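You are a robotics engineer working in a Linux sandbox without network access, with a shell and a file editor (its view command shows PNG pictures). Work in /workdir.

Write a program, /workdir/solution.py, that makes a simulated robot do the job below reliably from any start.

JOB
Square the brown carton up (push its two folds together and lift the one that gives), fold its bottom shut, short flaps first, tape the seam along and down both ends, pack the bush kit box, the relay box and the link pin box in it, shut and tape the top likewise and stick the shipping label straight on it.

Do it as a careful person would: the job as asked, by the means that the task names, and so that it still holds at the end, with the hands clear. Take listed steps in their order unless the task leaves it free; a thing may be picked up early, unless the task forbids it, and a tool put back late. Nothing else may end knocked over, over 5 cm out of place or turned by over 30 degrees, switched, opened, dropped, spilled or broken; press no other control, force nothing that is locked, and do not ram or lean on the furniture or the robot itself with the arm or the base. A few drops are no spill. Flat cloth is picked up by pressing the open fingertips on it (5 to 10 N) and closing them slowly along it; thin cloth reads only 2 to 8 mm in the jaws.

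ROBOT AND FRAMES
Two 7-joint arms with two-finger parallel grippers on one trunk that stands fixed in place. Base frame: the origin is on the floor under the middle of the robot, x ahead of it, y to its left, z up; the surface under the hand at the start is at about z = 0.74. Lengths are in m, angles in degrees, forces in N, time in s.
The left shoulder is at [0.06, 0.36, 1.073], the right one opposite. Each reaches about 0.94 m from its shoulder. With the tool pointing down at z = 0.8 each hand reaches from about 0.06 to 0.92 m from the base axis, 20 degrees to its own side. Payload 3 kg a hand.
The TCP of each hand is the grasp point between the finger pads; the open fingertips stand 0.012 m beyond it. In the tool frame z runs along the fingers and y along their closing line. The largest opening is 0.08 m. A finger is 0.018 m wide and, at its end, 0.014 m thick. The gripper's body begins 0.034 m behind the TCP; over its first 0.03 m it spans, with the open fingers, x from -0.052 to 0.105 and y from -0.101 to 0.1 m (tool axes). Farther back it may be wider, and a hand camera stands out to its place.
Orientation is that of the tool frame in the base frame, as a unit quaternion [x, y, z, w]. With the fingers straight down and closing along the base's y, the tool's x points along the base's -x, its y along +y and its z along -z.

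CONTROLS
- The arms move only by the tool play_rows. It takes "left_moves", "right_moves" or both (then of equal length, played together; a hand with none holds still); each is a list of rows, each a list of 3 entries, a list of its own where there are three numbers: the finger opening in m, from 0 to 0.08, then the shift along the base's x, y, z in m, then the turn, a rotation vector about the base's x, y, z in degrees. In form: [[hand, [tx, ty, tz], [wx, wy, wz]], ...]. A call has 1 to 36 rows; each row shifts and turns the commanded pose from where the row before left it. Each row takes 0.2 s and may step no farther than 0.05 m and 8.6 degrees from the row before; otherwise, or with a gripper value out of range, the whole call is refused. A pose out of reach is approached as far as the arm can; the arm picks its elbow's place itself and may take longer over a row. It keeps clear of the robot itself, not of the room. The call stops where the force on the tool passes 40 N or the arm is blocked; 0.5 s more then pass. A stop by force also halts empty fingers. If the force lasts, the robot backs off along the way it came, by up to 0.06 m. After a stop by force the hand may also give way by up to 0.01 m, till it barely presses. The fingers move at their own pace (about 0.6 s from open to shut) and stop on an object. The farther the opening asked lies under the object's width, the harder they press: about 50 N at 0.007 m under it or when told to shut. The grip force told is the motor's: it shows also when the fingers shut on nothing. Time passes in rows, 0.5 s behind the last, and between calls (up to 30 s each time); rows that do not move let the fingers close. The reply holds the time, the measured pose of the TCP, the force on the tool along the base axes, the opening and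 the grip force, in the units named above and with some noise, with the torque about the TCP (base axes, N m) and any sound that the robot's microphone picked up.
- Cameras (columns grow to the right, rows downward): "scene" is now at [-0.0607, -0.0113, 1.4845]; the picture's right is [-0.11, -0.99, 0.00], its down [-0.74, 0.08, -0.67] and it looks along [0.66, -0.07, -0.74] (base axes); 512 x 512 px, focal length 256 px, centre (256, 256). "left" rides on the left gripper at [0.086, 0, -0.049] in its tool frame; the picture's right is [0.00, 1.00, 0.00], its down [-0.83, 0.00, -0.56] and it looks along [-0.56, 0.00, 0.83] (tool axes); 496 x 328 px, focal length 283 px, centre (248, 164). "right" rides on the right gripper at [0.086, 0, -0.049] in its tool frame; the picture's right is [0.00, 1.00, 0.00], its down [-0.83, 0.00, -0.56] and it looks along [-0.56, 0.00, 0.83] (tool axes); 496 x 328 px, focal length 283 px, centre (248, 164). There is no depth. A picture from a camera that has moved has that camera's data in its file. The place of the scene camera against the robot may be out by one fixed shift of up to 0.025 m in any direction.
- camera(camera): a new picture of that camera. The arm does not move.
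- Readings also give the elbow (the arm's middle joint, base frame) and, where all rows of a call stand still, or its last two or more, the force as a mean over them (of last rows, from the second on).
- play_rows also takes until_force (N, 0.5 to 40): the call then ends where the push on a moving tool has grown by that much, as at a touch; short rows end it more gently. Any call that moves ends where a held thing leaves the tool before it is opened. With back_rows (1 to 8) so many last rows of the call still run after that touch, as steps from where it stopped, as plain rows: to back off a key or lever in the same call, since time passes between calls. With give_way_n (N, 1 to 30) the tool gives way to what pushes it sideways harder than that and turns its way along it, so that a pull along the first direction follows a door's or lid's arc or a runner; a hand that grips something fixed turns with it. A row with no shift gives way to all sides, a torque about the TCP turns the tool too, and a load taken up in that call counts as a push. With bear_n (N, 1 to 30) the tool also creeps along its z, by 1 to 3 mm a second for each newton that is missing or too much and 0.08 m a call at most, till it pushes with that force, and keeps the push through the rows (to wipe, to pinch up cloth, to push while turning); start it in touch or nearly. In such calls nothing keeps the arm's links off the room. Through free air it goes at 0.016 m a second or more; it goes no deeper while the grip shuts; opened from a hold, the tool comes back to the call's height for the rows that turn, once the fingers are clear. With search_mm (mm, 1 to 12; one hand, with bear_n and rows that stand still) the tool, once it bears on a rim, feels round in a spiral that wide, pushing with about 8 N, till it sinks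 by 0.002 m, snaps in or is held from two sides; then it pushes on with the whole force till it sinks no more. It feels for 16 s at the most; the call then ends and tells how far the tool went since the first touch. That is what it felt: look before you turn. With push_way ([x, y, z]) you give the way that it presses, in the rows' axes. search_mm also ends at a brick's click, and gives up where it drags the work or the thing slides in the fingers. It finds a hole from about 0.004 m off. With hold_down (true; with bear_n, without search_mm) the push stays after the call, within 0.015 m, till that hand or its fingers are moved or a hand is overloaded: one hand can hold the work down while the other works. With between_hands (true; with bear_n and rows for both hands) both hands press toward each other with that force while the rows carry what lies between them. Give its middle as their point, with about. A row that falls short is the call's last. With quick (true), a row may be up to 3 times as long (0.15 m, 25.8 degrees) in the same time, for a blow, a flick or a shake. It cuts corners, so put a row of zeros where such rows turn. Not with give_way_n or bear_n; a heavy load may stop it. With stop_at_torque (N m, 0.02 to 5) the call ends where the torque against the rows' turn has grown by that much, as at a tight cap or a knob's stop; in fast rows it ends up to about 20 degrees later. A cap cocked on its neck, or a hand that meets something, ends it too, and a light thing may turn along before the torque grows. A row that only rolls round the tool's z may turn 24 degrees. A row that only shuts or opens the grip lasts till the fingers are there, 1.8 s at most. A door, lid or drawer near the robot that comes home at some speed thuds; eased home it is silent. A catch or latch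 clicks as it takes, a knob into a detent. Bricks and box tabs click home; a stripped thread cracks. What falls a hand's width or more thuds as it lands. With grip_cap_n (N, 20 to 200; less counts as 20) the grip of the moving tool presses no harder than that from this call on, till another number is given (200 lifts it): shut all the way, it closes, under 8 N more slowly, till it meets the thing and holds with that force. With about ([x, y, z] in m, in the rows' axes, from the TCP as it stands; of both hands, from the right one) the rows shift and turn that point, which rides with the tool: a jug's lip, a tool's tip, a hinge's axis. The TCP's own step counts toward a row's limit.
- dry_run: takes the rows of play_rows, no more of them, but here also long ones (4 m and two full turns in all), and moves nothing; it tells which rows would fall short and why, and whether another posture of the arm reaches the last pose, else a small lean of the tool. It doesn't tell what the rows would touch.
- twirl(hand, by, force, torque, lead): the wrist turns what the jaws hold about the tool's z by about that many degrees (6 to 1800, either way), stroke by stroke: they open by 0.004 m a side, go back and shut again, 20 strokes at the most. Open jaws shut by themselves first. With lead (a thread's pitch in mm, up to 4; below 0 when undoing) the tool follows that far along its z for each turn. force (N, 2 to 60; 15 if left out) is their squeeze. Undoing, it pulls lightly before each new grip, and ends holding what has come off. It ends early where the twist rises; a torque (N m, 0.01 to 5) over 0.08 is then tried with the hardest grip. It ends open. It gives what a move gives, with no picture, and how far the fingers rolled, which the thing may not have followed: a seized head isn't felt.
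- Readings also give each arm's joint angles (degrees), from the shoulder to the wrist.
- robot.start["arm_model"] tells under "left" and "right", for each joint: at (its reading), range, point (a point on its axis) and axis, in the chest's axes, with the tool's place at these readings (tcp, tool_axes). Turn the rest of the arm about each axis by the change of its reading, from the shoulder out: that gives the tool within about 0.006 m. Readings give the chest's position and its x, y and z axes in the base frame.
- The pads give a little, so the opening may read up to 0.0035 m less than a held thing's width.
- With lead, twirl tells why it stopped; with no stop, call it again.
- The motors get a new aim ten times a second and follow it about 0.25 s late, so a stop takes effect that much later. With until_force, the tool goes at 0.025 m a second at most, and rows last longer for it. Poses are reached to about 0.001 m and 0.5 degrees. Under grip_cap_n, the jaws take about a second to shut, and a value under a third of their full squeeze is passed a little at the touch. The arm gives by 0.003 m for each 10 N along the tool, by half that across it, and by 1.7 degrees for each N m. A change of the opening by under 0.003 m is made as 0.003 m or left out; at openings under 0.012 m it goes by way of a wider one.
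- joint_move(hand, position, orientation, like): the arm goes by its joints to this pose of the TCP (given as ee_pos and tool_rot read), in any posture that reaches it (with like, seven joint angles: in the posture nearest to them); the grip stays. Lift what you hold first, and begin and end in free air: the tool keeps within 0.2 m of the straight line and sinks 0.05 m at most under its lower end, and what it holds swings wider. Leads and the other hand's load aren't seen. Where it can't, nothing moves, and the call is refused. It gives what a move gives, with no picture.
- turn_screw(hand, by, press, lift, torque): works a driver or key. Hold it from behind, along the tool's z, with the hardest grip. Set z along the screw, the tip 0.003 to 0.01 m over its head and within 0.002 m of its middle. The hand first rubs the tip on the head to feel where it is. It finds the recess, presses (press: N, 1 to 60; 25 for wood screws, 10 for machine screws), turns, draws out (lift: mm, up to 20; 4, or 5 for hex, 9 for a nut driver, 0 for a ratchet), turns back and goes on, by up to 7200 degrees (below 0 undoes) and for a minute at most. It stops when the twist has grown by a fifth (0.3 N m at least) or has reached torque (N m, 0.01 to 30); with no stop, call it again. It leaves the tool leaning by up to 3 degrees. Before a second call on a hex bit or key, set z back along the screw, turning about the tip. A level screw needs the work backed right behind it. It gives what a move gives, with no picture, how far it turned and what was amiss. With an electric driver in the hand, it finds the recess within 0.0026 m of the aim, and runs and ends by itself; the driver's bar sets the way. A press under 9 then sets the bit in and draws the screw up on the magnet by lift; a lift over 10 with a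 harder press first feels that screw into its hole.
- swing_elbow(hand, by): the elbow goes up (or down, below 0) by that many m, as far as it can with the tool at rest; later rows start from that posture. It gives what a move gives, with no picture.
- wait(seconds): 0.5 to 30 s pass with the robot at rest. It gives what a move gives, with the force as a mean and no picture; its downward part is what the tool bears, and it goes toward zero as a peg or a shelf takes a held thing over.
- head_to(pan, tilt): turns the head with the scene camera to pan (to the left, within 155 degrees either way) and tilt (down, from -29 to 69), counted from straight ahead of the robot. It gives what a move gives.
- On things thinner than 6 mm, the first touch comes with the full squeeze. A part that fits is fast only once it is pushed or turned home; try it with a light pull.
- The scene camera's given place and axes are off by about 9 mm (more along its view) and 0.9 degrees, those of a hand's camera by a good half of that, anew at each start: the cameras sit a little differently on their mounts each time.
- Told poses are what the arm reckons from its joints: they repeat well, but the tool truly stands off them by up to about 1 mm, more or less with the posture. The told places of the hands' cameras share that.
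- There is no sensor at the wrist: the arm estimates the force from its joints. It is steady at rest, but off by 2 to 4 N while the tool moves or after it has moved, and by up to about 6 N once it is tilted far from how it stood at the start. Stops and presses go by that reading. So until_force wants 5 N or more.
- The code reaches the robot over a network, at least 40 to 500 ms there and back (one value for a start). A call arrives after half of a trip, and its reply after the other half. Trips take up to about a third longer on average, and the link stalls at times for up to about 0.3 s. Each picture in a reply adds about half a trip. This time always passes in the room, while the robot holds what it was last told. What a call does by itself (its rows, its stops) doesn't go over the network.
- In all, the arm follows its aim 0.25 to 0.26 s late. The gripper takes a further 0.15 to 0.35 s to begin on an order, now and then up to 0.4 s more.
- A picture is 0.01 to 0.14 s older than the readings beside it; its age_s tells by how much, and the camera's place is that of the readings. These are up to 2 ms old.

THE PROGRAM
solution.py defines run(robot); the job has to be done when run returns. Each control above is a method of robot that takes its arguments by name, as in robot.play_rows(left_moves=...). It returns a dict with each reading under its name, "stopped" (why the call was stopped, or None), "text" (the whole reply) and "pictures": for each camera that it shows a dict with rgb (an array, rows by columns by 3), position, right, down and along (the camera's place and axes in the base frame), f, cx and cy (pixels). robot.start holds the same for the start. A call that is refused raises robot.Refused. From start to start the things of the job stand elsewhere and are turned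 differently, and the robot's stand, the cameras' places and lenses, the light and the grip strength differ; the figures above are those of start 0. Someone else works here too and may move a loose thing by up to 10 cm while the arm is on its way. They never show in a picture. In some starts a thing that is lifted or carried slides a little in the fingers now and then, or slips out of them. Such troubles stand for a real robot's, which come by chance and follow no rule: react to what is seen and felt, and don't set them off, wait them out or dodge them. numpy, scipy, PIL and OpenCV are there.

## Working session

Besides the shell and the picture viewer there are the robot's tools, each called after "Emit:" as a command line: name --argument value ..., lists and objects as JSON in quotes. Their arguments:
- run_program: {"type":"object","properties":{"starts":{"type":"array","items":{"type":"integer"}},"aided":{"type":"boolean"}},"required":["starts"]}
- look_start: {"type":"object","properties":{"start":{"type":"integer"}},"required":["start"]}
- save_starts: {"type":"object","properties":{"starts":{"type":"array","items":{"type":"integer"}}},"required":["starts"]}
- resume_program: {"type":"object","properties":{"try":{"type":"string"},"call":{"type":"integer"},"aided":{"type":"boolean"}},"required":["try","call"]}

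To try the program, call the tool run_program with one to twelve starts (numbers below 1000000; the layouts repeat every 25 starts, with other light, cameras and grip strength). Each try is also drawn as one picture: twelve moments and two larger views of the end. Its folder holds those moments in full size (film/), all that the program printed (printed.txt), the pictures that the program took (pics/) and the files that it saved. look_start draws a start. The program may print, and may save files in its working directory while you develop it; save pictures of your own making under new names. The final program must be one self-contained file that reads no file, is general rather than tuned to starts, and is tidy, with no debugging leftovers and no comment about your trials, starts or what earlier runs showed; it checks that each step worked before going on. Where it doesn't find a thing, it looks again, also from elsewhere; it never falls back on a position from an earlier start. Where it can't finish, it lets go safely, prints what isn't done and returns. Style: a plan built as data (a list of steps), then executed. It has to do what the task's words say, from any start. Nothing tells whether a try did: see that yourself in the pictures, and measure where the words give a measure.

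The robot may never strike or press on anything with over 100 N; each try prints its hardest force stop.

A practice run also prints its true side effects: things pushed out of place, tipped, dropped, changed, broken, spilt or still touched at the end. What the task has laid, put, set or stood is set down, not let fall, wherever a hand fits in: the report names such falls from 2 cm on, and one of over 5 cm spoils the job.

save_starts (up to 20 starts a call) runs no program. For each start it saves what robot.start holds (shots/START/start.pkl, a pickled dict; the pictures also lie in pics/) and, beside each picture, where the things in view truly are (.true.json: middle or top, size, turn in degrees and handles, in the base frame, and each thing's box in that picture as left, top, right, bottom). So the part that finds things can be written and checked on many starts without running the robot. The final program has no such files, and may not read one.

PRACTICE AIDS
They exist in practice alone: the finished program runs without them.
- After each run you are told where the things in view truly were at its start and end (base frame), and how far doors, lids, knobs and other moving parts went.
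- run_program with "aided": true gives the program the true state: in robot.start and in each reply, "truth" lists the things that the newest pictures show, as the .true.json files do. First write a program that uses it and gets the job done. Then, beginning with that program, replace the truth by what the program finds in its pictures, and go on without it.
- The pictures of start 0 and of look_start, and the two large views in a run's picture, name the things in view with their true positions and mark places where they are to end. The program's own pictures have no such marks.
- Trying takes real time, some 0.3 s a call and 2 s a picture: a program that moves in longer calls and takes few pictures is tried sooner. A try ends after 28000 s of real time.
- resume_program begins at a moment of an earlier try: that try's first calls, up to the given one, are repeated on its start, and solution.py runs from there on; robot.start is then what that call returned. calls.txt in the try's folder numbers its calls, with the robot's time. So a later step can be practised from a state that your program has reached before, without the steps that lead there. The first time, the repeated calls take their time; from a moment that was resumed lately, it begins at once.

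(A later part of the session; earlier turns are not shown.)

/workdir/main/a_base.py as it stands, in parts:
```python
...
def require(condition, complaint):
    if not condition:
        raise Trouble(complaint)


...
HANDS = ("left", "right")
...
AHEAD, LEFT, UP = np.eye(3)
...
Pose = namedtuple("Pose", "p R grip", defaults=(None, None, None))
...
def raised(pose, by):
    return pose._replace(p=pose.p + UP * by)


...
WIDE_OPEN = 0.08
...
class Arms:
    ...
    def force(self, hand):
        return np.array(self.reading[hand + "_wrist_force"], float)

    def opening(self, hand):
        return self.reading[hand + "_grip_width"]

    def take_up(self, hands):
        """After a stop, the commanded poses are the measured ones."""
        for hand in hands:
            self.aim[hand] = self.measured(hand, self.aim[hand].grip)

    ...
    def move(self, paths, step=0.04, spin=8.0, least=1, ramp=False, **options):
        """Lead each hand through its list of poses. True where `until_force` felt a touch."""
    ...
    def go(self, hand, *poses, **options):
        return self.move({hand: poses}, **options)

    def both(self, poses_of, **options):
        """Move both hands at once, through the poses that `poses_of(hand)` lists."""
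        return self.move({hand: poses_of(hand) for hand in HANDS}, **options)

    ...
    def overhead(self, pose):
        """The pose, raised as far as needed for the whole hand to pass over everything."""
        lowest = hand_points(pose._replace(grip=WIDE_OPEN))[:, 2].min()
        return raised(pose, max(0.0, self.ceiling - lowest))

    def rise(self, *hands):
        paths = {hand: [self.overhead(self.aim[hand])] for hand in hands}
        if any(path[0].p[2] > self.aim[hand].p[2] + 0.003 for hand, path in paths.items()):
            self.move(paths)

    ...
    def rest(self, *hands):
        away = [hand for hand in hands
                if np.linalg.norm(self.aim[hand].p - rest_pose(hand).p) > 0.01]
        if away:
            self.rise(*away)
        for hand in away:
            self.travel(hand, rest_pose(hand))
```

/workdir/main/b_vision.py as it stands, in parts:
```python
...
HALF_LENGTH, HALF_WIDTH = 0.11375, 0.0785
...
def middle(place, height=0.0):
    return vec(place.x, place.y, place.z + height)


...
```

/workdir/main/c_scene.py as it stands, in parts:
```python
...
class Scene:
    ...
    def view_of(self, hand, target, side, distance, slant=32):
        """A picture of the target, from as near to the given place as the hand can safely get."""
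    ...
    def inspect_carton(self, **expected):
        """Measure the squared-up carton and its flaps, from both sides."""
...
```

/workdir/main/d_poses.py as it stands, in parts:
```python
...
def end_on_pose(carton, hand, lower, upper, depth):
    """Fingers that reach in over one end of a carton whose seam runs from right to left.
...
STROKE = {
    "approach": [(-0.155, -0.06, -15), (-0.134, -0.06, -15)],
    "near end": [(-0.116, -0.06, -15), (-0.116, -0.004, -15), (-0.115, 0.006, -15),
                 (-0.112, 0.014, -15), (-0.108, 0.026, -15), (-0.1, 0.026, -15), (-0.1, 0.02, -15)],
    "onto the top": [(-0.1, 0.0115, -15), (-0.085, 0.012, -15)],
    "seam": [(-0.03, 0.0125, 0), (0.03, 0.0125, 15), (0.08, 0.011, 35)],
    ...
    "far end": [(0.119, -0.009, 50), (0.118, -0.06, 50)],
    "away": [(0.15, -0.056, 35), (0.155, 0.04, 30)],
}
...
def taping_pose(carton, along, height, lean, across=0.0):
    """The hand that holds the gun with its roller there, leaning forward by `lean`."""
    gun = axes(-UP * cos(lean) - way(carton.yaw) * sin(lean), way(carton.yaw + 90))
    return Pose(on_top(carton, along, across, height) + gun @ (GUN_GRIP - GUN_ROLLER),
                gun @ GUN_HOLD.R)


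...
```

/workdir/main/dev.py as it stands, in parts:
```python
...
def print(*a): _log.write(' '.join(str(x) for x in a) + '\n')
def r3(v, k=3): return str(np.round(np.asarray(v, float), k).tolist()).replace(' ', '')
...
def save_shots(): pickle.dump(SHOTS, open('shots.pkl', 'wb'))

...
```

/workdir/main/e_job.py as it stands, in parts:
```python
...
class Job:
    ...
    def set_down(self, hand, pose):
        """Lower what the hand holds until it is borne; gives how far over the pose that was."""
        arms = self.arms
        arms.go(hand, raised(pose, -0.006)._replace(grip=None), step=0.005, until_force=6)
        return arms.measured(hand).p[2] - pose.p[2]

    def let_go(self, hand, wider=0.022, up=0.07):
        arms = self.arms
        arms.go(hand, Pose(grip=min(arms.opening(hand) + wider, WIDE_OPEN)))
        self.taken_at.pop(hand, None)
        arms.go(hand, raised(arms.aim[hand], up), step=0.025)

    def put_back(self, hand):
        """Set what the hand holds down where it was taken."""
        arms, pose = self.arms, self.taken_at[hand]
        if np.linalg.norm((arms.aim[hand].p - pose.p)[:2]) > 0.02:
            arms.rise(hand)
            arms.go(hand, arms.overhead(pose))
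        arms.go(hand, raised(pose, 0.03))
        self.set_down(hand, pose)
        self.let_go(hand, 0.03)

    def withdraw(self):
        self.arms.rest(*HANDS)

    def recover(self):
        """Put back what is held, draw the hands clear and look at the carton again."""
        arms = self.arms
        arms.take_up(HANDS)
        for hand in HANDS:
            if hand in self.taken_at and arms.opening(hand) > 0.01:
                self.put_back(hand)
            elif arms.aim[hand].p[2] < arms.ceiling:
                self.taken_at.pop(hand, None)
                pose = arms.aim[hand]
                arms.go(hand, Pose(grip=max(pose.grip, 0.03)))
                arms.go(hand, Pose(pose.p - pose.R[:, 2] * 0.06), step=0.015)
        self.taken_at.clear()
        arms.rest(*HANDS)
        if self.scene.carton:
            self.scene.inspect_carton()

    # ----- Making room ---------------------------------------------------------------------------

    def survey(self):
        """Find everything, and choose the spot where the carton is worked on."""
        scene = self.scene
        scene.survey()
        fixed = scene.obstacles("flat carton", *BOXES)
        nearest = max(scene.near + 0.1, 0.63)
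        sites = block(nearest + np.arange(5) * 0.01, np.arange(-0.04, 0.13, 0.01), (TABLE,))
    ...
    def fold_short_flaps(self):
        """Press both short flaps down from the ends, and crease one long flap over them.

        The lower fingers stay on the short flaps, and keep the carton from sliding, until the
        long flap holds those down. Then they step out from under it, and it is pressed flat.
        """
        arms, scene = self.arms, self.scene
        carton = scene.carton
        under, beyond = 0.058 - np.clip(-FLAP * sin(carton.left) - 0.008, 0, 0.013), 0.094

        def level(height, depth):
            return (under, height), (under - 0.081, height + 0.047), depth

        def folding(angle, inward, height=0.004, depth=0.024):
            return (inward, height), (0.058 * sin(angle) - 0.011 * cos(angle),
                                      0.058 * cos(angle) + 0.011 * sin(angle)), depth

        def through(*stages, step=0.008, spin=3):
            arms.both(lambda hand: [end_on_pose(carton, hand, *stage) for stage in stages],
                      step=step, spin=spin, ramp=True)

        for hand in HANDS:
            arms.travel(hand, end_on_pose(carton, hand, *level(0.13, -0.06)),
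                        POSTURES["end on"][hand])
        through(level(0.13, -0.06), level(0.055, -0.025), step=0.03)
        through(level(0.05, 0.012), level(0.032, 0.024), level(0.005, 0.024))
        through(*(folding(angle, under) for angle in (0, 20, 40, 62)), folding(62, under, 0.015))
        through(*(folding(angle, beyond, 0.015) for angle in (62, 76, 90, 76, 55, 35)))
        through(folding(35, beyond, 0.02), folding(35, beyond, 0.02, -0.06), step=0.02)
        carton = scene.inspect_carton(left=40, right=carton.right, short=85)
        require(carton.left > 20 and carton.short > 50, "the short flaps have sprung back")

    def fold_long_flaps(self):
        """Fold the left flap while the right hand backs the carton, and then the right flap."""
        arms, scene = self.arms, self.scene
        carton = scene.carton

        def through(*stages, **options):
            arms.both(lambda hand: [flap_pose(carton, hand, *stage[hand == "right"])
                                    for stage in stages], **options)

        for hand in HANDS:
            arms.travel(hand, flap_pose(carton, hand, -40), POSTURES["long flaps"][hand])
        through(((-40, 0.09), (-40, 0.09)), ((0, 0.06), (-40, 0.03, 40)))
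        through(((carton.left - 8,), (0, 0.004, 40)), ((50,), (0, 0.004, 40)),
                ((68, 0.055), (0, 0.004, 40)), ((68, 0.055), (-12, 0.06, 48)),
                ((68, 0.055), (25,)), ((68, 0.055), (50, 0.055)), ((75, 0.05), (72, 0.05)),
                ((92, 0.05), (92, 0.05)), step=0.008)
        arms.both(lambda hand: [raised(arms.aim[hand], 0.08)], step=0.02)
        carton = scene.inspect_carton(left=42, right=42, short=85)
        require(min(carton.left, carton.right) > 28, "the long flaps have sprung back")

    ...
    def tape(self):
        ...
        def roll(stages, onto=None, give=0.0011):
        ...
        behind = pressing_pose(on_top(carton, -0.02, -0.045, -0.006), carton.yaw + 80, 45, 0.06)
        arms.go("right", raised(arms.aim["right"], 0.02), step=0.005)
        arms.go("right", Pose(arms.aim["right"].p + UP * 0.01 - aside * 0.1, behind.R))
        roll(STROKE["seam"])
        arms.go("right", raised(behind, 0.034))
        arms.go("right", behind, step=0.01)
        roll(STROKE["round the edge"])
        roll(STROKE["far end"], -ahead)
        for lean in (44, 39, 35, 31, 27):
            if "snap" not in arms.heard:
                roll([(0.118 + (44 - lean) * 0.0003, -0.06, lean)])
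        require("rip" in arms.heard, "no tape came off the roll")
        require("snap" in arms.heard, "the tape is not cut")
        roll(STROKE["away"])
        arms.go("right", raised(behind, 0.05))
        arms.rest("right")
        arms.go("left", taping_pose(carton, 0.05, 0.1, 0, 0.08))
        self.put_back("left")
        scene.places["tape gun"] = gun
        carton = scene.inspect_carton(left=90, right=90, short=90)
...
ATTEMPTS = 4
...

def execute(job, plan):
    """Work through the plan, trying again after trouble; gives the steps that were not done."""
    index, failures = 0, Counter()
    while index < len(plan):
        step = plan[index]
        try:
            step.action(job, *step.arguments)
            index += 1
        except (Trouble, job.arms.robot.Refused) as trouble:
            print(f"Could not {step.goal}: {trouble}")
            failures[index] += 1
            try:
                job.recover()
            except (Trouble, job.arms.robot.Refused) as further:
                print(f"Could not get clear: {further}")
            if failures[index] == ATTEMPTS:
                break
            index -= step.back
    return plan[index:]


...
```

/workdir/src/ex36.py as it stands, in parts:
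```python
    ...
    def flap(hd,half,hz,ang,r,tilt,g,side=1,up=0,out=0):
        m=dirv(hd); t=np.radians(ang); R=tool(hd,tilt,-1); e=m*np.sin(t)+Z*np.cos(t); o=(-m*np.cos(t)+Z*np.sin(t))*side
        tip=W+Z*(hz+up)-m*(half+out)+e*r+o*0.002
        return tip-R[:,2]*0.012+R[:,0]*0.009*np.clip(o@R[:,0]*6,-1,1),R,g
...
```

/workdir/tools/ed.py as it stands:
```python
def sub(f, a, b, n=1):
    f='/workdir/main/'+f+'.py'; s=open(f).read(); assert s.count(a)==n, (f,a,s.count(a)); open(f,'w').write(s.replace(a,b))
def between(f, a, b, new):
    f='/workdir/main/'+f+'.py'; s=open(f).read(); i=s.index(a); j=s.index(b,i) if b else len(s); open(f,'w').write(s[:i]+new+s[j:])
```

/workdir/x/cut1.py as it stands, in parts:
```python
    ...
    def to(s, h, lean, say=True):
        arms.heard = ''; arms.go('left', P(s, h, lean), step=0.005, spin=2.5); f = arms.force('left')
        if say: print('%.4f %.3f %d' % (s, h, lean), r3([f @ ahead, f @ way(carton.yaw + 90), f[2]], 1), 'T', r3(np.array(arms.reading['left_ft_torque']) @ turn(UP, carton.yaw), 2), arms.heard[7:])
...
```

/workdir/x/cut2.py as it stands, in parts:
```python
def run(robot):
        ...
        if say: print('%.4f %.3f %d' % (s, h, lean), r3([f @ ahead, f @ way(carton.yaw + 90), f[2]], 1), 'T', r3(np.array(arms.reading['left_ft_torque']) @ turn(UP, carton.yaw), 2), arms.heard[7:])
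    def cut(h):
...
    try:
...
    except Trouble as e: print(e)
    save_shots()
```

Emit:
resume_program --try "074_start4" --call 217 --aided true

```text
start 4: the program ran to its end; ended at 518 s after 16 calls; force stops 0; side effects: parcel back bottom is still touched; parcel gun is still touched; picture: runs/075_start4/film.png
truly, at the start (base frame, m): brown carton middle [0.74, 0.127, 0.742], turned -90.0 degrees; bush kit box middle [0.668, -0.238, 0.758], turned -120.0 degrees; brown carton inside top [0.695, 0.127, 0.818], turned -90.0 degrees; relay box middle [0.574, 0.24, 0.758], turned 89.0 degrees; link pin box middle [0.898, 0.127, 0.755], turned 98.0 degrees; shipping label middle [0.8, -0.292, 0.815], turned -70.0 degrees; brown carton right bottom flap middle [0.656, -0.058, 0.744], turned to -0.0 degrees (shut 90.0, open 0.0); label feeder middle [0.824, -0.284, 0.777], turned -70.0 degrees; brown carton back bottom flap middle [0.652, -0.023, 0.751], turned to 0.0 degrees (shut 90.0, open 0.0); brown carton right wall middle [0.741, -0.058, 0.744], turned to 2.0 degrees (shut 90.0, open 0.0); brown carton back wall middle [0.741, -0.022, 0.751], turned to 178.0 degrees (shut 90.0, open 0.0); brown carton left bottom flap middle [0.655, 0.162, 0.748], turned to 0.0 degrees (shut 90.0, open 0.0); brown carton right top flap middle [0.826, -0.057, 0.744], turned to -0.0 degrees (shut 90.0, open 0.0); brown carton front bottom flap middle [0.651, 0.127, 0.742], turned to 0.0 degrees (shut 90.0, open 0.0); brown carton back top flap middle [0.829, -0.022, 0.751], turned to 0.0 degrees (shut 90.0, open 0.0); brown carton left wall middle [0.739, 0.163, 0.748], turned to 2.0 degrees (shut 90.0, open 0.0)
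truly, at the end (base frame, m): brown carton middle [0.624, 0.122, 0.866], turned -155.0 degrees; bush kit box middle [0.662, -0.509, 0.758], turned -90.0 degrees; brown carton inside top [0.656, 0.052, 0.911], turned -155.0 degrees; relay box middle [0.66, 0.583, 0.758], turned 0.0 degrees; link pin box middle [0.745, 0.629, 0.755], turned 89.0 degrees; shipping label middle [0.8, -0.292, 0.815], turned -70.0 degrees; brown carton back bottom flap middle [0.676, 0.018, 0.917], turned to 90.3 degrees (shut 90.0, open 0.0); brown carton back wall middle [0.692, -0.016, 0.866], turned to 88.7 degrees (shut 90.0, open 0.0); brown carton right bottom flap middle [0.591, 0.023, 0.913], turned to 90.0 degrees (shut 90.0, open 0.0); red tape gun middle [0.813, 0.127, 1.007], turned -154.0 degrees; brown carton front bottom flap middle [0.64, 0.087, 0.917], turned to 90.2 degrees (shut 90.0, open 0.0); brown carton right wall middle [0.556, 0.006, 0.866], turned to 91.3 degrees (shut 90.0, open 0.0); brown carton right top flap middle [0.556, 0.006, 0.782], turned to -0.1 degrees (shut 90.0, open 0.0); brown carton front top flap middle [0.624, 0.121, 0.778], turned to 1.2 degrees (shut 90.0, open 0.0); carton leaflet middle [1.079, 0.112, 0.873], turned -89.0 degrees; label feeder middle [0.824, -0.284, 0.777], turned -70.0 degrees
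truly, parts that move: brown carton right bottom flap turns from 90 (shut) to 0 (open) degrees: -0 at the start, -0 to 90 on the way, 90 at the end; brown carton back bottom flap turns from 90 (shut) to 0 (open) degrees: 0 at the start, -1.8 to 90.3 on the way, 90.3 at the end; brown carton right wall turns from 90 (shut) to 0 (open) degrees: 2 at the start, 2 to 135 on the way, 91.3 at the end; brown carton back wall turns from 90 (shut) to 0 (open) degrees: 178 at the start, 45 to 178 on the way, 88.7 at the end; brown carton left bottom flap turns from 90 (shut) to 0 (open) degrees: 0 at the start, 0 to 90 on the way, 90 at the end; brown carton right top flap turns from 90 (shut) to 0 (open) degrees: -0 at the start, -0.1 to -0 on the way, -0.1 at the end; brown carton front bottom flap turns from 90 (shut) to 0 (open) degrees: 0 at the start, -1.6 to 90.3 on the way, 90.2 at the end; brown carton back top flap turns from 90 (shut) to 0 (open) degrees: 0 at the start, 0 to 2.3 on the way, 0.8 at the end
```

```bash
cd /workdir && W=330 tools/L 40
```

```text
/workdir/runs/075_start4/
   gun in hand [-62.4,15.4,3.2] expected [-60.0,16.5,3.0] {'centre': [0.831, 0.138, 0.983], 'size': [0.307, 0.125, 0.058], 'yaw': -153.0, 'tilt': 90, 'foot_top_z': [0.831, 1.134], 'handles': [[0.902, 0.174, 1.035]]} grip 0.0224
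[0.657,0.052,0.911] -155 b:90,90,90,90 t:1,0,-,0 w91
0.1180 -0.060 50 [7.0,0.4,-2.7] T [0.13,-1.61,0.23] 
0.1180 -0.060 48 [7.4,0.5,-5.6] T [0.19,-1.65,-0.07] 
0.1185 -0.060 46 [8.5,0.6,-5.8] T [0.06,-1.28,0.04] 
0.1190 -0.060 44 [11.6,0.8,-2.9] T [0.2,-1.21,-0.38] 
0.1210 -0.060 42 [9.8,1.6,-2.6] T [0.2,-0.96,-0.31] 
0.1230 -0.060 40 [10.4,1.4,-2.1] T [0.02,-1.1,0.04] 
0.1260 -0.060 37 [8.9,1.6,-1.8] T [0.46,-1.16,-0.21] 
0.1290 -0.060 33 [12.0,0.8,-0.5] T [0.13,-1.28,-0.08] 
0.1330 -0.060 29 [11.0,1.1,0.7] T [0.15,-1.06,-0.31] 
   gun in hand [-62.9,14.9,3.4] expected [-60.0,16.5,3.0] {'centre': [0.801, 0.123, 1.005], 'size': [0.307, 0.125, 0.058], 'yaw': -154.0, 'tilt': 90, 'foot_top_z': [0.84, 1.171], 'handles': [[0.852, 0.148, 1.082]]} grip 0.0226
0.1330 -0.065 29 [14.9,-0.3,6.2] T [0.6,-1.01,-0.36] 
0.1330 -0.055 29 [7.2,1.3,-2.5] T [0.14,-0.94,-0.26] 
0.1400 -0.055 29 [0.3,1.1,-6.0] T [-0.0,-0.68,0.15] 
0.1500 -0.055 29 [-0.4,1.1,-5.3] T [-0.03,-0.5,0.27] 
```

```bash
cd /workdir && python - <<'E'
s=open('x/cut1.py').read()
i=s.index('    try:\n')
s=s[:i]+'''    def cut(h):
        to(0.12, h, 42, False); k = 0
        while 'snap' not in arms.heard and k < 12:
            k += 1; to(0.12, h + 0.003 * k, 42, False)
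        f = arms.force('left'); return ('cut after %d mm up' % (3 * k) if 'snap' in arms.heard else 'NO CUT') + ' F%s' % r3([f @ ahead, f[2]], 1)
    try:
        print('first', cut(-0.06))
        for L in (0.03, 0.034, 0.038, 0.042, 0.046, 0.05, 0.054, 0.058, 0.062):
            to(0.137, arms.aim['left'].p[2] * 0 - 0.06, 50, False); to(0.137, -0.012, 50, False); to(0.118, -0.012, 50, False); a = arms.heard.count('rip'); f0 = arms.force('left') @ ahead
            to(0.118, -0.012 - L, 50, False); b = arms.heard.count('rip'); sn = 'snap' in arms.heard
            print('L', L, 'F %.1f %.1f' % (f0, arms.force('left') @ ahead), 'rips', a, b, 'early snap' if sn else '', cut(-0.012 - L))
        to(0.15, -0.056, 35, False); to(0.155, 0.04, 30, False); to(0.05, 0.15, 0, False)
        arms.go('right', raised(arms.aim['right'], 0.06))
        edge = middle(carton) + ahead * HALF_LENGTH
        arms.go('left', taping_pose(carton, 0.0, 0.12, 0, 0.2))
        scene.view_of('right', edge - UP * 0.04, carton.yaw - 60, 0.2, 70)
    except Trouble as e: print(e)
    save_shots()
'''
open('x/cut2.py','w').write(s)
E
tools/B from=074_start4:9 extra=x/cut2.py
```

```text
resume 074_start4 call 174 | calls.txt: 225 517.9 s play_rows
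```

Emit:
resume_program --try "074_start4" --call 217 --aided true

```text
start 4: the program ran to its end; ended at 663 s after 76 calls; force stops 1, the hardest at 49 N; side effects: parcel gun is still touched; picture: runs/076_start4/film.png
truly, at the start (base frame, m): brown carton middle [0.74, 0.127, 0.742], turned -90.0 degrees; bush kit box middle [0.668, -0.238, 0.758], turned -120.0 degrees; brown carton inside top [0.695, 0.127, 0.818], turned -90.0 degrees; relay box middle [0.574, 0.24, 0.758], turned 89.0 degrees; link pin box middle [0.898, 0.127, 0.755], turned 98.0 degrees; shipping label middle [0.8, -0.292, 0.815], turned -70.0 degrees; brown carton right bottom flap middle [0.656, -0.058, 0.744], turned to -0.0 degrees (shut 90.0, open 0.0); label feeder middle [0.824, -0.284, 0.777], turned -70.0 degrees; brown carton back bottom flap middle [0.652, -0.023, 0.751], turned to 0.0 degrees (shut 90.0, open 0.0); brown carton right wall middle [0.741, -0.058, 0.744], turned to 2.0 degrees (shut 90.0, open 0.0); brown carton back wall middle [0.741, -0.022, 0.751], turned to 178.0 degrees (shut 90.0, open 0.0); brown carton left bottom flap middle [0.655, 0.162, 0.748], turned to 0.0 degrees (shut 90.0, open 0.0); brown carton right top flap middle [0.826, -0.057, 0.744], turned to -0.0 degrees (shut 90.0, open 0.0); brown carton front bottom flap middle [0.651, 0.127, 0.742], turned to 0.0 degrees (shut 90.0, open 0.0); brown carton back top flap middle [0.829, -0.022, 0.751], turned to 0.0 degrees (shut 90.0, open 0.0); brown carton left wall middle [0.739, 0.163, 0.748], turned to 2.0 degrees (shut 90.0, open 0.0)
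truly, at the end (base frame, m): brown carton middle [0.621, 0.121, 0.866], turned -154.0 degrees; bush kit box middle [0.662, -0.509, 0.758], turned -90.0 degrees; brown carton inside top [0.654, 0.051, 0.911], turned -154.0 degrees; relay box middle [0.66, 0.583, 0.758], turned 0.0 degrees; link pin box middle [0.745, 0.629, 0.755], turned 89.0 degrees; shipping label middle [0.8, -0.292, 0.815], turned -70.0 degrees; red tape gun middle [0.522, 0.221, 1.201], turned 111.0 degrees; brown carton front bottom flap middle [0.637, 0.086, 0.917], turned to 90.0 degrees (shut 90.0, open 0.0); brown carton back bottom flap middle [0.675, 0.019, 0.917], turned to 90.3 degrees (shut 90.0, open 0.0); brown carton right wall middle [0.555, 0.004, 0.866], turned to 91.6 degrees (shut 90.0, open 0.0); brown carton back wall middle [0.691, -0.016, 0.866], turned to 88.4 degrees (shut 90.0, open 0.0); brown carton front top flap middle [0.621, 0.121, 0.778], turned to 0.3 degrees (shut 90.0, open 0.0); brown carton right top flap middle [0.555, 0.004, 0.782], turned to -0.1 degrees (shut 90.0, open 0.0)
truly, parts that move: brown carton right bottom flap turns from 90 (shut) to 0 (open) degrees: -0 at the start, -0 to 90 on the way, 90 at the end; brown carton back bottom flap turns from 90 (shut) to 0 (open) degrees: 0 at the start, 0 to 90.3 on the way, 90.3 at the end; brown carton right wall turns from 90 (shut) to 0 (open) degrees: 2 at the start, 2 to 91.6 on the way, 91.6 at the end; brown carton back wall turns from 90 (shut) to 0 (open) degrees: 178 at the start, 88.4 to 178 on the way, 88.4 at the end; brown carton left bottom flap turns from 90 (shut) to 0 (open) degrees: 0 at the start, 0 to 0 on the way, 0 at the end; brown carton right top flap turns from 90 (shut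) to 0 (open) degrees: -0 at the start, -0.1 to -0 on the way, -0.1 at the end; brown carton front bottom flap turns from 90 (shut) to 0 (open) degrees: 0 at the start, 0 to 90.3 on the way, 90 at the end; brown carton back top flap turns from 90 (shut) to 0 (open) degrees: 0 at the start, 0 to 0 on the way, 0 at the end
```

```bash
cd /workdir && W=200 tools/L 40; ls $(ls -d runs/*/ | tail -1)pics | tail -3
```

```text
/workdir/runs/076_start4/
   #220 heard snap
first cut after 6 mm up F[6.8,-5.0]
   #225 heard snap
L 0.03 F 9.1 8.4 rips 1 1  cut after 0 mm up F[7.2,-6.7]
   #230 heard snap
L 0.034 F 8.8 8.0 rips 1 1  cut after 0 mm up F[7.6,-7.0]
   #235 heard snap
L 0.038 F 9.2 9.0 rips 1 1  cut after 0 mm up F[7.7,-6.3]
   #240 heard snap
L 0.042 F 8.5 8.7 rips 1 1  cut after 0 mm up F[9.3,-4.0]
   #247 heard snap
L 0.046 F 8.1 7.0 rips 1 1  cut after 6 mm up F[6.7,-5.9]
   #255 heard snap
L 0.05 F 8.3 5.9 rips 1 1  cut after 9 mm up F[7.1,-6.0]
   #264 heard snap
L 0.054 F 8.9 7.3 rips 1 1  cut after 12 mm up F[6.9,-4.8]
   #274 heard snap
L 0.058 F 8.4 7.2 rips 1 1  cut after 15 mm up F[6.2,-6.0]
   #285 heard snap
L 0.062 F 9.0 9.7 rips 1 1  cut after 18 mm up F[6.3,-4.6]
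   #293 STOP stopped (right hand): the force on the tool passed its limit at 49 N (the readings are fro [0,2,-5] [0,0,0]
stopped (right hand): the force on the tool passed its limit at 49 N (the readings are from after the stop); the commanded pose is now the measured onels: cannot access 'runs/076_start4/pics': No such file or directory
```

```bash
cd /workdir && python - <<'E'
exec(open('tools/ed.py').read())
between('e_job','        for lean in (44, 39, 35, 31, 27):','        require("rip" in arms.heard','''        for stage in STROKE["cutting"]:
            if "snap" not in arms.heard:
                roll([stage])
''')
sub('d_poses','''    "away": [(0.15, -0.056, 35), (0.155, 0.04, 30)],''','''    "cutting": [(0.118, -0.049, 49), (0.1195, -0.049, 42), (0.1205, -0.043, 40),
                (0.1215, -0.037, 37), (0.122, -0.031, 33)],
    "away": [(0.15, -0.045, 38), (0.155, 0.04, 30)],''')
between('e_job','        through(*(folding(angle, under) for angle in (0, 20, 40, 62))','        carton = scene.inspect_carton(left=40, right=carton.right','''        through(*(folding(angle, under) for angle in (0, 20, 40, 55)))
        for hand in HANDS:
            through(folding(40, under, 0.013), folding(40, beyond, 0.013), folding(40, beyond),
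                    folding(55, beyond), hands=[hand])
        through(*(folding(angle, beyond) for angle in (72, 90, 72, 52, 32)))
        through(folding(32, beyond, 0.02), folding(32, beyond, 0.02, -0.06), step=0.02)
''')
sub('e_job','''        def through(*stages, step=0.008, spin=3):
            arms.both(lambda hand: [end_on_pose(carton, hand, *stage) for stage in stages],
                      step=step, spin=spin, ramp=True)
''','''        def through(*stages, hands=HANDS, step=0.008):
            arms.move({hand: [end_on_pose(carton, hand, *stage) for stage in stages]
                       for hand in hands}, step=step, spin=3, ramp=True)
''')
sub('e_job','''        The lower fingers stay on the short flaps, and keep the carton from sliding, until the
        long flap holds those down. Then they step out from under it, and it is pressed flat.
''','''        The lower fingers stay on the short flaps and keep the carton from sliding. Halfway they
        step out from under the long flap, one after the other, so that it can be pressed flat.
''')
between('e_job','    def put_back(self, hand):','    # ----- Making room','''    def put_back(self, hand):
        """Set what the hand holds down where it was taken."""
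        arms, pose = self.arms, self.taken_at[hand]
        if np.linalg.norm((arms.aim[hand].p - pose.p)[:2]) > 0.02:
            arms.rise(hand)
            arms.go(hand, arms.overhead(pose))
        arms.go(hand, raised(pose, 0.05))
        self.set_down(hand, pose)
        self.let_go(hand, 0.03)

    def back_out(self, hand):
        """Open the fingers and draw them back the way they point."""
        arms, pose = self.arms, self.arms.aim[hand]
        self.taken_at.pop(hand, None)
        if pose.p[2] < arms.ceiling:
            arms.go(hand, Pose(grip=max(pose.grip, min(arms.opening(hand) + 0.02, WIDE_OPEN))))
            arms.go(hand, Pose(pose.p - pose.R[:, 2] * 0.06), step=0.015)

    def withdraw(self):
        self.arms.rest(*HANDS)

    def recover(self):
        """Draw the hands clear, putting back what they hold, and look at the carton again."""
        arms = self.arms
        arms.take_up(HANDS)
        loaded = [hand for hand in self.taken_at if arms.opening(hand) > 0.01]
        for hand in HANDS:
            if hand not in loaded:
                self.back_out(hand)
        arms.rest(*(hand for hand in HANDS if hand not in loaded))
        for hand in loaded:
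            self.put_back(hand)
        arms.rest(*HANDS)
        if self.scene.carton:
            self.scene.inspect_carton()

''')
sub('e_job','''            try:
                job.recover()
            except (Trouble, job.arms.robot.Refused) as further:
                print(f"Could not get clear: {further}")
            if failures[index] == ATTEMPTS:
                break
''','''            if not get_clear(job) or failures[index] == ATTEMPTS:
                break
''')
sub('e_job','''def execute(job, plan):''','''def get_clear(job):
    """Whether the hands got free after a failed step."""
    for _ in range(ATTEMPTS):
        try:
            job.recover()
            return True
        except (Trouble, job.arms.robot.Refused) as trouble:
            print(f"Could not get clear: {trouble}")
    return False


def execute(job, plan):''')
E
tools/B from=074_start4:6 t=6,17 v=21 tries=3
```

```text
resume 074_start4 call 132 | calls.txt: 225 517.9 s play_rows
```

Emit:
resume_program --try "074_start4" --call 132 --aided true

```text
start 4: the program ran to its end; ended at 425 s after 77 calls; force stops 0; side effects: none; picture: runs/077_start4/film.png
truly, at the start (base frame, m): brown carton middle [0.74, 0.127, 0.742], turned -90.0 degrees; bush kit box middle [0.668, -0.238, 0.758], turned -120.0 degrees; brown carton inside top [0.695, 0.127, 0.818], turned -90.0 degrees; relay box middle [0.574, 0.24, 0.758], turned 89.0 degrees; link pin box middle [0.898, 0.127, 0.755], turned 98.0 degrees; shipping label middle [0.8, -0.292, 0.815], turned -70.0 degrees; brown carton right bottom flap middle [0.656, -0.058, 0.744], turned to -0.0 degrees (shut 90.0, open 0.0); label feeder middle [0.824, -0.284, 0.777], turned -70.0 degrees; brown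 carton back bottom flap middle [0.652, -0.023, 0.751], turned to 0.0 degrees (shut 90.0, open 0.0); brown carton right wall middle [0.741, -0.058, 0.744], turned to 2.0 degrees (shut 90.0, open 0.0); brown carton back wall middle [0.741, -0.022, 0.751], turned to 178.0 degrees (shut 90.0, open 0.0); brown carton left bottom flap middle [0.655, 0.162, 0.748], turned to 0.0 degrees (shut 90.0, open 0.0); brown carton right top flap middle [0.826, -0.057, 0.744], turned to -0.0 degrees (shut 90.0, open 0.0); brown carton front bottom flap middle [0.651, 0.127, 0.742], turned to 0.0 degrees (shut 90.0, open 0.0); brown carton back top flap middle [0.829, -0.022, 0.751], turned to 0.0 degrees (shut 90.0, open 0.0); brown carton left wall middle [0.739, 0.163, 0.748], turned to 2.0 degrees (shut 90.0, open 0.0)
truly, at the end (base frame, m): brown carton middle [0.654, 0.056, 0.865], turned -87.0 degrees; bush kit box middle [0.662, -0.509, 0.758], turned -90.0 degrees; brown carton inside top [0.73, 0.06, 0.91], turned -87.0 degrees; relay box middle [0.66, 0.583, 0.758], turned 0.0 degrees; link pin box middle [0.745, 0.629, 0.755], turned 89.0 degrees; shipping label middle [0.8, -0.292, 0.815], turned -70.0 degrees; brown carton front bottom flap middle [0.671, 0.057, 0.95], turned to 28.8 degrees (shut 90.0, open 0.0); brown carton right bottom flap middle [0.734, -0.016, 0.918], turned to 81.2 degrees (shut 90.0, open 0.0); brown carton left bottom flap middle [0.726, 0.131, 0.914], turned to 87.3 degrees (shut 90.0, open 0.0); brown carton back bottom flap middle [0.807, 0.059, 0.955], turned to -0.3 degrees (shut 90.0, open 0.0); brown carton left wall middle [0.726, 0.169, 0.866], turned to 88.2 degrees (shut 90.0, open 0.0); brown carton right wall middle [0.736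, -0.054, 0.866], turned to 88.2 degrees (shut 90.0, open 0.0); brown carton back wall middle [0.807, 0.059, 0.866], turned to 91.8 degrees (shut 90.0, open 0.0); brown carton left top flap middle [0.726, 0.169, 0.781], turned to -0.0 degrees (shut 90.0, open 0.0); brown carton right top flap middle [0.736, -0.054, 0.781], turned to -0.1 degrees (shut 90.0, open 0.0)
truly, parts that move: brown carton right bottom flap turns from 90 (shut) to 0 (open) degrees: -0 at the start, -0 to 93 on the way, 81.2 at the end; brown carton back bottom flap turns from 90 (shut) to 0 (open) degrees: 0 at the start, -0.3 to 0 on the way, -0.3 at the end; brown carton right wall turns from 90 (shut) to 0 (open) degrees: 2 at the start, 2 to 135 on the way, 88.2 at the end; brown carton back wall turns from 90 (shut) to 0 (open) degrees: 178 at the start, 45 to 178 on the way, 91.8 at the end; brown carton left bottom flap turns from 90 (shut) to 0 (open) degrees: 0 at the start, 0 to 94.7 on the way, 87.3 at the end; brown carton right top flap turns from 90 (shut) to 0 (open) degrees: -0 at the start, -0.1 to -0 on the way, -0.1 at the end; brown carton front bottom flap turns from 90 (shut) to 0 (open) degrees: 0 at the start, 0 to 53.4 on the way, 28.8 at the end; brown carton back top flap turns from 90 (shut) to 0 (open) degrees: 0 at the start, 0 to 1.2 on the way, 1.2 at the end
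```

```bash
cd /workdir && W=165 tools/L 220 | grep -v "^press\|inside\|   top"
```

```text
/workdir/runs/077_start4/
[6] fold the short bottom flaps #132 t308 real 0
   #138 l[1,9,-1] r[-2,-5,3] [0.663,0.063,0.911] -90 b:0,0,19,18 t:0,-,0,0 w89
   #140 l[-1,2,7] r[0,1,8] [0.663,0.063,0.911] -91 b:0,0,47,47 t:0,-,0,0 w89
   #142 l[1,-2,6] r[0,6,8] [0.662,0.063,0.911] -91 b:0,0,91,88 t:1,-,0,0 w89
   #144 l[0,-1,6] r[-2,4,8] [0.661,0.062,0.911] -91 b:4,0,92,91 t:0,-,0,0 w89
   #146 l[-1,0,6] r[-2,4,8] [0.662,0.063,0.911] -90 b:22,0,91,90 t:0,-,0,0 w89
   #148 l[1,-2,8] r[-3,3,11] [0.663,0.063,0.911] -90 b:39,0,90,89 t:0,-,0,0 w88
   #150 l[0,-2,7] r[-1,2,11] [0.662,0.063,0.911] -90 b:53,0,89,88 t:0,-,0,0 w88
   #152 l[1,2,-2] [0.663,0.063,0.911] -90 b:52,0,88,88 t:0,-,0,0 w88
   #154 l[-1,0,-1] [0.673,0.056,0.911] -96 b:50,0,85,88 t:-1,-,0,0 w92
   #156 l[1,1,4] [0.673,0.056,0.911] -96 b:51,0,93,88 t:0,-,0,0 w92
   #158 l[-2,0,6] [0.673,0.057,0.911] -95 b:51,0,94,88 t:-1,-,0,0 w91
   #160 r[-1,2,2] [0.675,0.058,0.911] -95 b:38,0,94,87 t:-1,-,0,0 w91
   #162 r[-4,1,4] [0.69,0.064,0.911] -87 b:35,0,94,81 t:-1,-,0,0 w87
   #164 r[-1,0,9] [0.69,0.064,0.911] -86 b:35,0,94,87 t:0,-,0,0 w87
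   #166 r[-3,0,10] [0.69,0.063,0.911] -87 b:34,0,93,93 t:-1,-,0,0 w87
   #168 l[-3,0,12] r[0,2,6] [0.693,0.063,0.911] -88 b:53,0,89,92 t:-4,-,0,0 w88
   #169 STOP stopped in row 7 (left hand): the held thing left the tool; the commanded pose is now the  [2,3,11] [-1,0,9]
   TROUBLE #169 stopped in row 7 (left hand): the held thing left the tool; the commanded pose is now the measured one @ fold_short_flaps:1454,through:1442
Could not fold the short bottom flaps: stopped in row 7 (left hand): the held thing left the tool; the commanded pose is now the measured one
   #170 STOP stopped in row 1 (right hand): the held thing left the tool; the commanded pose is now the [1,2,-1] [-3,1,2]
Could not get clear: stopped in row 1 (right hand): the held thing left the tool; the commanded pose is now the measured one
   #173 l[1,1,-2] [0.722,0.065,0.91] -88 b:29,0,87,81 t:-12,-,0,0 w88
   #176 r[-2,1,1] [0.725,0.06,0.911] -88 b:28,0,87,81 t:-11,-,0,0 w88
   fit carton [0.713,0.0584] 93.2 z0.917 [2,-21,40,16] q0.32 | true [0.725,0.06,0.911] -88 b:28,0,87,81 t:-11,-,0,0 w88
   fit carton [0.7131,0.058] 92.7 z0.917 [2,10,-7,18] q0.51 | true [0.725,0.06,0.911] -88 b:28,0,87,81 t:-11,-,0,0 w88
[5] turn the carton's ends to the hands #194 t398 real 112
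   TROUBLE #199 the flap is not in the fingers @ swivel:1415,require:19
Could not turn the carton's ends to the hands: the flap is not in the fingers
   fit carton [0.7175,0.0586] 92.8 z0.917 [2,41,-7,22] q0.55 | true [0.73,0.06,0.91] -87 b:28,0,87,81 t:-11,-,0,0 w88
[5] turn the carton's ends to the hands #209 t425 real 132
   TROUBLE #209 no upright flap is within reach @ swivel:1408,require:19
end #209 t425 real 132
```

```bash
cd /workdir && python - <<'E'
exec(open('tools/ed.py').read())
sub('e_job','''            through(folding(40, under, 0.013), folding(40, beyond, 0.013), folding(40, beyond),
                    folding(55, beyond), hands=[hand])
''','''            through(folding(38, under, 0.014), folding(35, under, 0.016, -0.028),
                    folding(35, beyond, 0.028, -0.028), folding(35, beyond, 0.028),
                    folding(35, beyond), folding(55, beyond), hands=[hand])
''')
E
tools/B from=074_start4:6 t=6,17 v=21 tries=2
```

```text
resume 074_start4 call 132 | calls.txt: 225 517.9 s play_rows
```

Emit:
resume_program --try "074_start4" --call 132 --aided true

```text
start 4: the program ran to its end; ended at 490 s after 110 calls; force stops 0; side effects: none; picture: runs/078_start4/film.png
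truly, at the start (base frame, m): brown carton middle [0.74, 0.127, 0.742], turned -90.0 degrees; bush kit box middle [0.668, -0.238, 0.758], turned -120.0 degrees; brown carton inside top [0.695, 0.127, 0.818], turned -90.0 degrees; relay box middle [0.574, 0.24, 0.758], turned 89.0 degrees; link pin box middle [0.898, 0.127, 0.755], turned 98.0 degrees; shipping label middle [0.8, -0.292, 0.815], turned -70.0 degrees; brown carton right bottom flap middle [0.656, -0.058, 0.744], turned to -0.0 degrees (shut 90.0, open 0.0); label feeder middle [0.824, -0.284, 0.777], turned -70.0 degrees; brown carton back bottom flap middle [0.652, -0.023, 0.751], turned to 0.0 degrees (shut 90.0, open 0.0); brown carton right wall middle [0.741, -0.058, 0.744], turned to 2.0 degrees (shut 90.0, open 0.0); brown carton back wall middle [0.741, -0.022, 0.751], turned to 178.0 degrees (shut 90.0, open 0.0); brown carton left bottom flap middle [0.655, 0.162, 0.748], turned to 0.0 degrees (shut 90.0, open 0.0); brown carton right top flap middle [0.826, -0.057, 0.744], turned to -0.0 degrees (shut 90.0, open 0.0); brown carton front bottom flap middle [0.651, 0.127, 0.742], turned to 0.0 degrees (shut 90.0, open 0.0); brown carton back top flap middle [0.829, -0.022, 0.751], turned to 0.0 degrees (shut 90.0, open 0.0); brown carton left wall middle [0.739, 0.163, 0.748], turned to 2.0 degrees (shut 90.0, open 0.0)
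truly, at the end (base frame, m): brown carton middle [0.613, 0.189, 0.866], turned -160.0 degrees; bush kit box middle [0.662, -0.509, 0.758], turned -90.0 degrees; brown carton inside top [0.639, 0.117, 0.911], turned -160.0 degrees; relay box middle [0.66, 0.583, 0.758], turned 0.0 degrees; link pin box middle [0.745, 0.629, 0.755], turned 89.0 degrees; shipping label middle [0.8, -0.292, 0.815], turned -70.0 degrees; brown carton front bottom flap middle [0.622, 0.165, 0.945], turned to 42.5 degrees (shut 90.0, open 0.0); brown carton back bottom flap middle [0.659, 0.043, 0.955], turned to 1.1 degrees (shut 90.0, open 0.0); brown carton right bottom flap middle [0.567, 0.089, 0.917], turned to 83.6 degrees (shut 90.0, open 0.0); brown carton left bottom flap middle [0.705, 0.142, 0.914], turned to 88.5 degrees (shut 90.0, open 0.0); brown carton right wall middle [0.531, 0.078, 0.866], turned to 87.5 degrees (shut 90.0, open 0.0); brown carton back wall middle [0.659, 0.042, 0.866], turned to 92.5 degrees (shut 90.0, open 0.0); brown carton left wall middle [0.741, 0.153, 0.866], turned to 87.5 degrees (shut 90.0, open 0.0); brown carton front top flap middle [0.613, 0.188, 0.778], turned to 1.4 degrees (shut 90.0, open 0.0); brown carton right top flap middle [0.531, 0.078, 0.782], turned to -0.1 degrees (shut 90.0, open 0.0)
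truly, parts that move: brown carton right bottom flap turns from 90 (shut) to 0 (open) degrees: -0 at the start, -0 to 93.4 on the way, 83.6 at the end; brown carton back bottom flap turns from 90 (shut) to 0 (open) degrees: 0 at the start, -0.3 to 1.5 on the way, 1.1 at the end; brown carton right wall turns from 90 (shut) to 0 (open) degrees: 2 at the start, 2 to 88.7 on the way, 87.5 at the end; brown carton back wall turns from 90 (shut) to 0 (open) degrees: 178 at the start, 91.3 to 178 on the way, 92.5 at the end; brown carton left bottom flap turns from 90 (shut) to 0 (open) degrees: 0 at the start, 0 to 94.9 on the way, 88.5 at the end; brown carton right top flap turns from 90 (shut) to 0 (open) degrees: -0 at the start, -0.1 to -0 on the way, -0.1 at the end; brown carton front bottom flap turns from 90 (shut) to 0 (open) degrees: 0 at the start, 0 to 84.9 on the way, 42.5 at the end; brown carton back top flap turns from 90 (shut) to 0 (open) degrees: 0 at the start, 0 to 2.1 on the way, 0.6 at the end
```

```bash
cd /workdir && W=150 tools/L 240 | grep -v "^press\|inside\|   top\|held\b.*box"
```

```text
/workdir/runs/078_start4/
[6] fold the short bottom flaps #132 t308 real 0
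   #138 l[1,8,-1] r[-1,-3,3] [0.663,0.065,0.911] -90 b:0,0,20,19 t:0,-,0,0 w87
   #140 l[0,3,6] r[2,0,8] [0.663,0.064,0.911] -91 b:0,0,46,48 t:0,-,0,0 w87
   #142 l[2,-2,6] r[-2,6,8] [0.663,0.064,0.911] -91 b:0,0,91,90 t:0,-,0,0 w88
   #144 l[2,-1,4] r[-4,3,9] [0.662,0.062,0.911] -91 b:4,0,92,91 t:0,-,0,0 w88
   #146 l[-1,-1,6] r[-2,2,9] [0.662,0.063,0.911] -90 b:22,0,91,90 t:0,-,0,0 w87
   #148 l[0,-1,7] r[-3,4,10] [0.664,0.063,0.911] -90 b:38,0,90,89 t:-1,-,0,0 w88
   #150 l[-2,0,8] r[-1,3,8] [0.666,0.063,0.911] -91 b:52,0,89,89 t:-2,-,0,0 w88
   #152 l[1,2,-1] [0.666,0.063,0.911] -91 b:51,0,88,88 t:-2,-,0,0 w88
   #154 l[2,0,-1] [0.667,0.062,0.911] -91 b:51,0,88,88 t:-2,-,0,0 w88
   #156 l[0,1,-2] [0.667,0.062,0.911] -91 b:51,0,88,88 t:-2,-,0,0 w88
   #158 l[2,2,-1] [0.667,0.062,0.911] -91 b:51,0,88,88 t:-2,-,0,0 w88
   #160 l[2,1,6] [0.666,0.062,0.911] -91 b:51,0,94,88 t:-2,-,0,0 w88
   #162 l[-2,2,6] [0.666,0.063,0.911] -90 b:52,0,94,89 t:-2,-,0,0 w88
   #164 r[0,1,1] [0.667,0.063,0.911] -90 b:50,0,93,85 t:-2,-,0,0 w88
   #166 r[0,1,1] [0.667,0.063,0.911] -90 b:50,0,93,85 t:-2,-,0,0 w88
   #168 r[-2,2,1] [0.667,0.063,0.911] -90 b:50,0,93,85 t:-2,-,0,0 w88
   #170 r[-1,0,1] [0.668,0.063,0.911] -90 b:50,0,93,85 t:-2,-,0,0 w87
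   #172 r[1,0,9] [0.667,0.063,0.911] -90 b:50,0,93,92 t:-2,-,0,0 w87
   #174 r[-3,0,8] [0.668,0.063,0.911] -90 b:51,0,94,93 t:-1,-,0,0 w87
   #176 l[-1,0,6] r[-2,1,10] [0.672,0.063,0.911] -90 b:68,0,92,92 t:-3,-,0,0 w87
   #178 l[0,-1,10] r[-2,2,11] [0.676,0.064,0.911] -90 b:84,0,89,89 t:-4,-,0,0 w87
   #180 l[1,-2,4] r[-1,2,6] [0.673,0.064,0.911] -90 b:68,0,94,93 t:1,-,0,0 w87
   #182 l[3,-1,3] r[0,2,7] [0.672,0.064,0.911] -90 b:45,0,94,92 t:1,-,0,0 w87
   #184 l[3,-1,4] r[-1,4,8] [0.672,0.063,0.911] -90 b:45,0,94,93 t:0,-,0,0 w88
   #186 l[1,1,-2] r[-1,0,2] [0.672,0.063,0.911] -91 b:42,0,87,84 t:0,-,0,0 w88
   #188 l[1,0,-2] r[1,1,1] [0.672,0.063,0.911] -91 b:42,0,87,84 t:0,-,0,0 w88
   fit carton [0.6733,0.0619] 89.5 z0.917 [1,46,3,93] q0.66 | true [0.672,0.063,0.911] -91 b:42,0,87,84 t:0,2,0,0 w88
[7] turn the carton for taping #195 t394 real 105
   fit carton [0.6612,0.0373] 26.1 z0.917 [3,45,3,108] q0.67 | true [0.662,0.039,0.911] -155 b:41,0,87,84 t:0,2,0,0 w88
[8] fold the long bottom flaps #210 t421 real 127
   #216 heard thud
   fit carton [0.6524,0.0637] 24.1 z0.917 [4,52,2,85] q0.68 | true [0.654,0.066,0.911] -157 b:41,0,88,83 t:0,1,0,0 w88
   TROUBLE #222 the long flaps have sprung back @ fold_long_flaps:1478,require:19
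Could not fold the long bottom flaps: the long flaps have sprung back
   fit carton [0.6525,0.064] 24.0 z0.917 [4,51,3,85] q0.70 | true [0.654,0.066,0.911] -157 b:41,0,88,83 t:0,1,0,0 w88
[8] fold the long bottom flaps #230 t462 real 163
   fit carton [0.6363,0.1154] 20.6 z0.917 [4,68,3,106] q0.73 | true [0.639,0.117,0.911] -160 b:42,1,88,83 t:1,0,0,0 w88
   TROUBLE #242 the long flaps have sprung back @ fold_long_flaps:1478,require:19
end #242 t489 real 189
```

```bash
cd /workdir && python - <<'E'
exec(open('tools/ed.py').read())
between('e_job','        through(((carton.left - 8,), (0, 0.004, 40))','        arms.both(lambda hand: [raised(arms.aim[hand], 0.08)], step=0.02)','''        through(*(((angle, 0.055), (0, 0.004, 40)) for angle in (25, 50, 72, 97)),
                ((97, 0.055), (-12, 0.06, 48)),
                *(((97, 0.055), (angle, 0.057)) for angle in (12, 30, 50, 72, 92)), step=0.008)
''')
sub('e_job','"""Fold the left flap while the right hand backs the carton, and then the right flap."""','"""Press the left flap flat while the right hand backs the carton; then fold the right."""')
E
tools/B from=078:8 t=8,17,19 v=21 tries=2
```

```text
resume 078_start4 call 210 | calls.txt: 242 489.3 s camera
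```

Emit:
resume_program --try "078_start4" --call 210 --aided true

```text
start 4: the program ran to its end; ended at 735 s after 170 calls; force stops 0; side effects: none; picture: runs/079_start4/film.png
truly, at the start (base frame, m): brown carton middle [0.74, 0.127, 0.742], turned -90.0 degrees; bush kit box middle [0.668, -0.238, 0.758], turned -120.0 degrees; brown carton inside top [0.695, 0.127, 0.818], turned -90.0 degrees; relay box middle [0.574, 0.24, 0.758], turned 89.0 degrees; link pin box middle [0.898, 0.127, 0.755], turned 98.0 degrees; shipping label middle [0.8, -0.292, 0.815], turned -70.0 degrees; brown carton right bottom flap middle [0.656, -0.058, 0.744], turned to -0.0 degrees (shut 90.0, open 0.0); label feeder middle [0.824, -0.284, 0.777], turned -70.0 degrees; brown carton back bottom flap middle [0.652, -0.023, 0.751], turned to 0.0 degrees (shut 90.0, open 0.0); brown carton right wall middle [0.741, -0.058, 0.744], turned to 2.0 degrees (shut 90.0, open 0.0); brown carton back wall middle [0.741, -0.022, 0.751], turned to 178.0 degrees (shut 90.0, open 0.0); brown carton left bottom flap middle [0.655, 0.162, 0.748], turned to 0.0 degrees (shut 90.0, open 0.0); brown carton right top flap middle [0.826, -0.057, 0.744], turned to -0.0 degrees (shut 90.0, open 0.0); brown carton front bottom flap middle [0.651, 0.127, 0.742], turned to 0.0 degrees (shut 90.0, open 0.0); brown carton back top flap middle [0.829, -0.022, 0.751], turned to 0.0 degrees (shut 90.0, open 0.0); brown carton left wall middle [0.739, 0.163, 0.748], turned to 2.0 degrees (shut 90.0, open 0.0)
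truly, at the end (base frame, m): brown carton middle [1.029, 0.259, 0.866], turned 127.0 degrees; bush kit box middle [0.662, -0.509, 0.758], turned -90.0 degrees; brown carton inside top [0.968, 0.213, 0.911], turned 127.0 degrees; relay box middle [0.66, 0.583, 0.758], turned 0.0 degrees; link pin box middle [0.745, 0.629, 0.755], turned 89.0 degrees; shipping label middle [0.8, -0.292, 0.815], turned -70.0 degrees; brown carton back bottom flap middle [0.927, 0.182, 0.946], turned to 41.3 degrees (shut 90.0, open 0.0); brown carton right bottom flap middle [0.924, 0.272, 0.916], turned to 86.1 degrees (shut 90.0, open 0.0); brown carton back wall middle [0.907, 0.166, 0.866], turned to 90.1 degrees (shut 90.0, open 0.0); brown carton right wall middle [0.9, 0.302, 0.866], turned to 89.9 degrees (shut 90.0, open 0.0); brown carton left bottom flap middle [1.012, 0.154, 0.916], turned to 86.1 degrees (shut 90.0, open 0.0); brown carton front bottom flap middle [1.009, 0.244, 0.946], turned to 41.1 degrees (shut 90.0, open 0.0); brown carton left wall middle [1.035, 0.123, 0.866], turned to 89.9 degrees (shut 90.0, open 0.0); brown carton back top flap middle [0.906, 0.166, 0.778], turned to -0.4 degrees (shut 90.0, open 0.0); red tape gun middle [0.778, 0.395, 0.769], turned -7.0 degrees
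truly, parts that move: brown carton right bottom flap turns from 90 (shut) to 0 (open) degrees: -0 at the start, -0 to 93.4 on the way, 86.1 at the end; brown carton back bottom flap turns from 90 (shut) to 0 (open) degrees: 0 at the start, -0.3 to 90.3 on the way, 41.3 at the end; brown carton right wall turns from 90 (shut) to 0 (open) degrees: 2 at the start, 2 to 92.4 on the way, 89.9 at the end; brown carton back wall turns from 90 (shut) to 0 (open) degrees: 178 at the start, 87.6 to 178 on the way, 90.1 at the end; brown carton left bottom flap turns from 90 (shut) to 0 (open) degrees: 0 at the start, 0 to 94.9 on the way, 86.1 at the end; brown carton right top flap turns from 90 (shut) to 0 (open) degrees: -0 at the start, -0.1 to 0.8 on the way, 0.8 at the end; brown carton front bottom flap turns from 90 (shut) to 0 (open) degrees: 0 at the start, 0 to 90.3 on the way, 41.1 at the end; brown carton back top flap turns from 90 (shut) to 0 (open) degrees: 0 at the start, -1.9 to 2.2 on the way, -0.4 at the end
```

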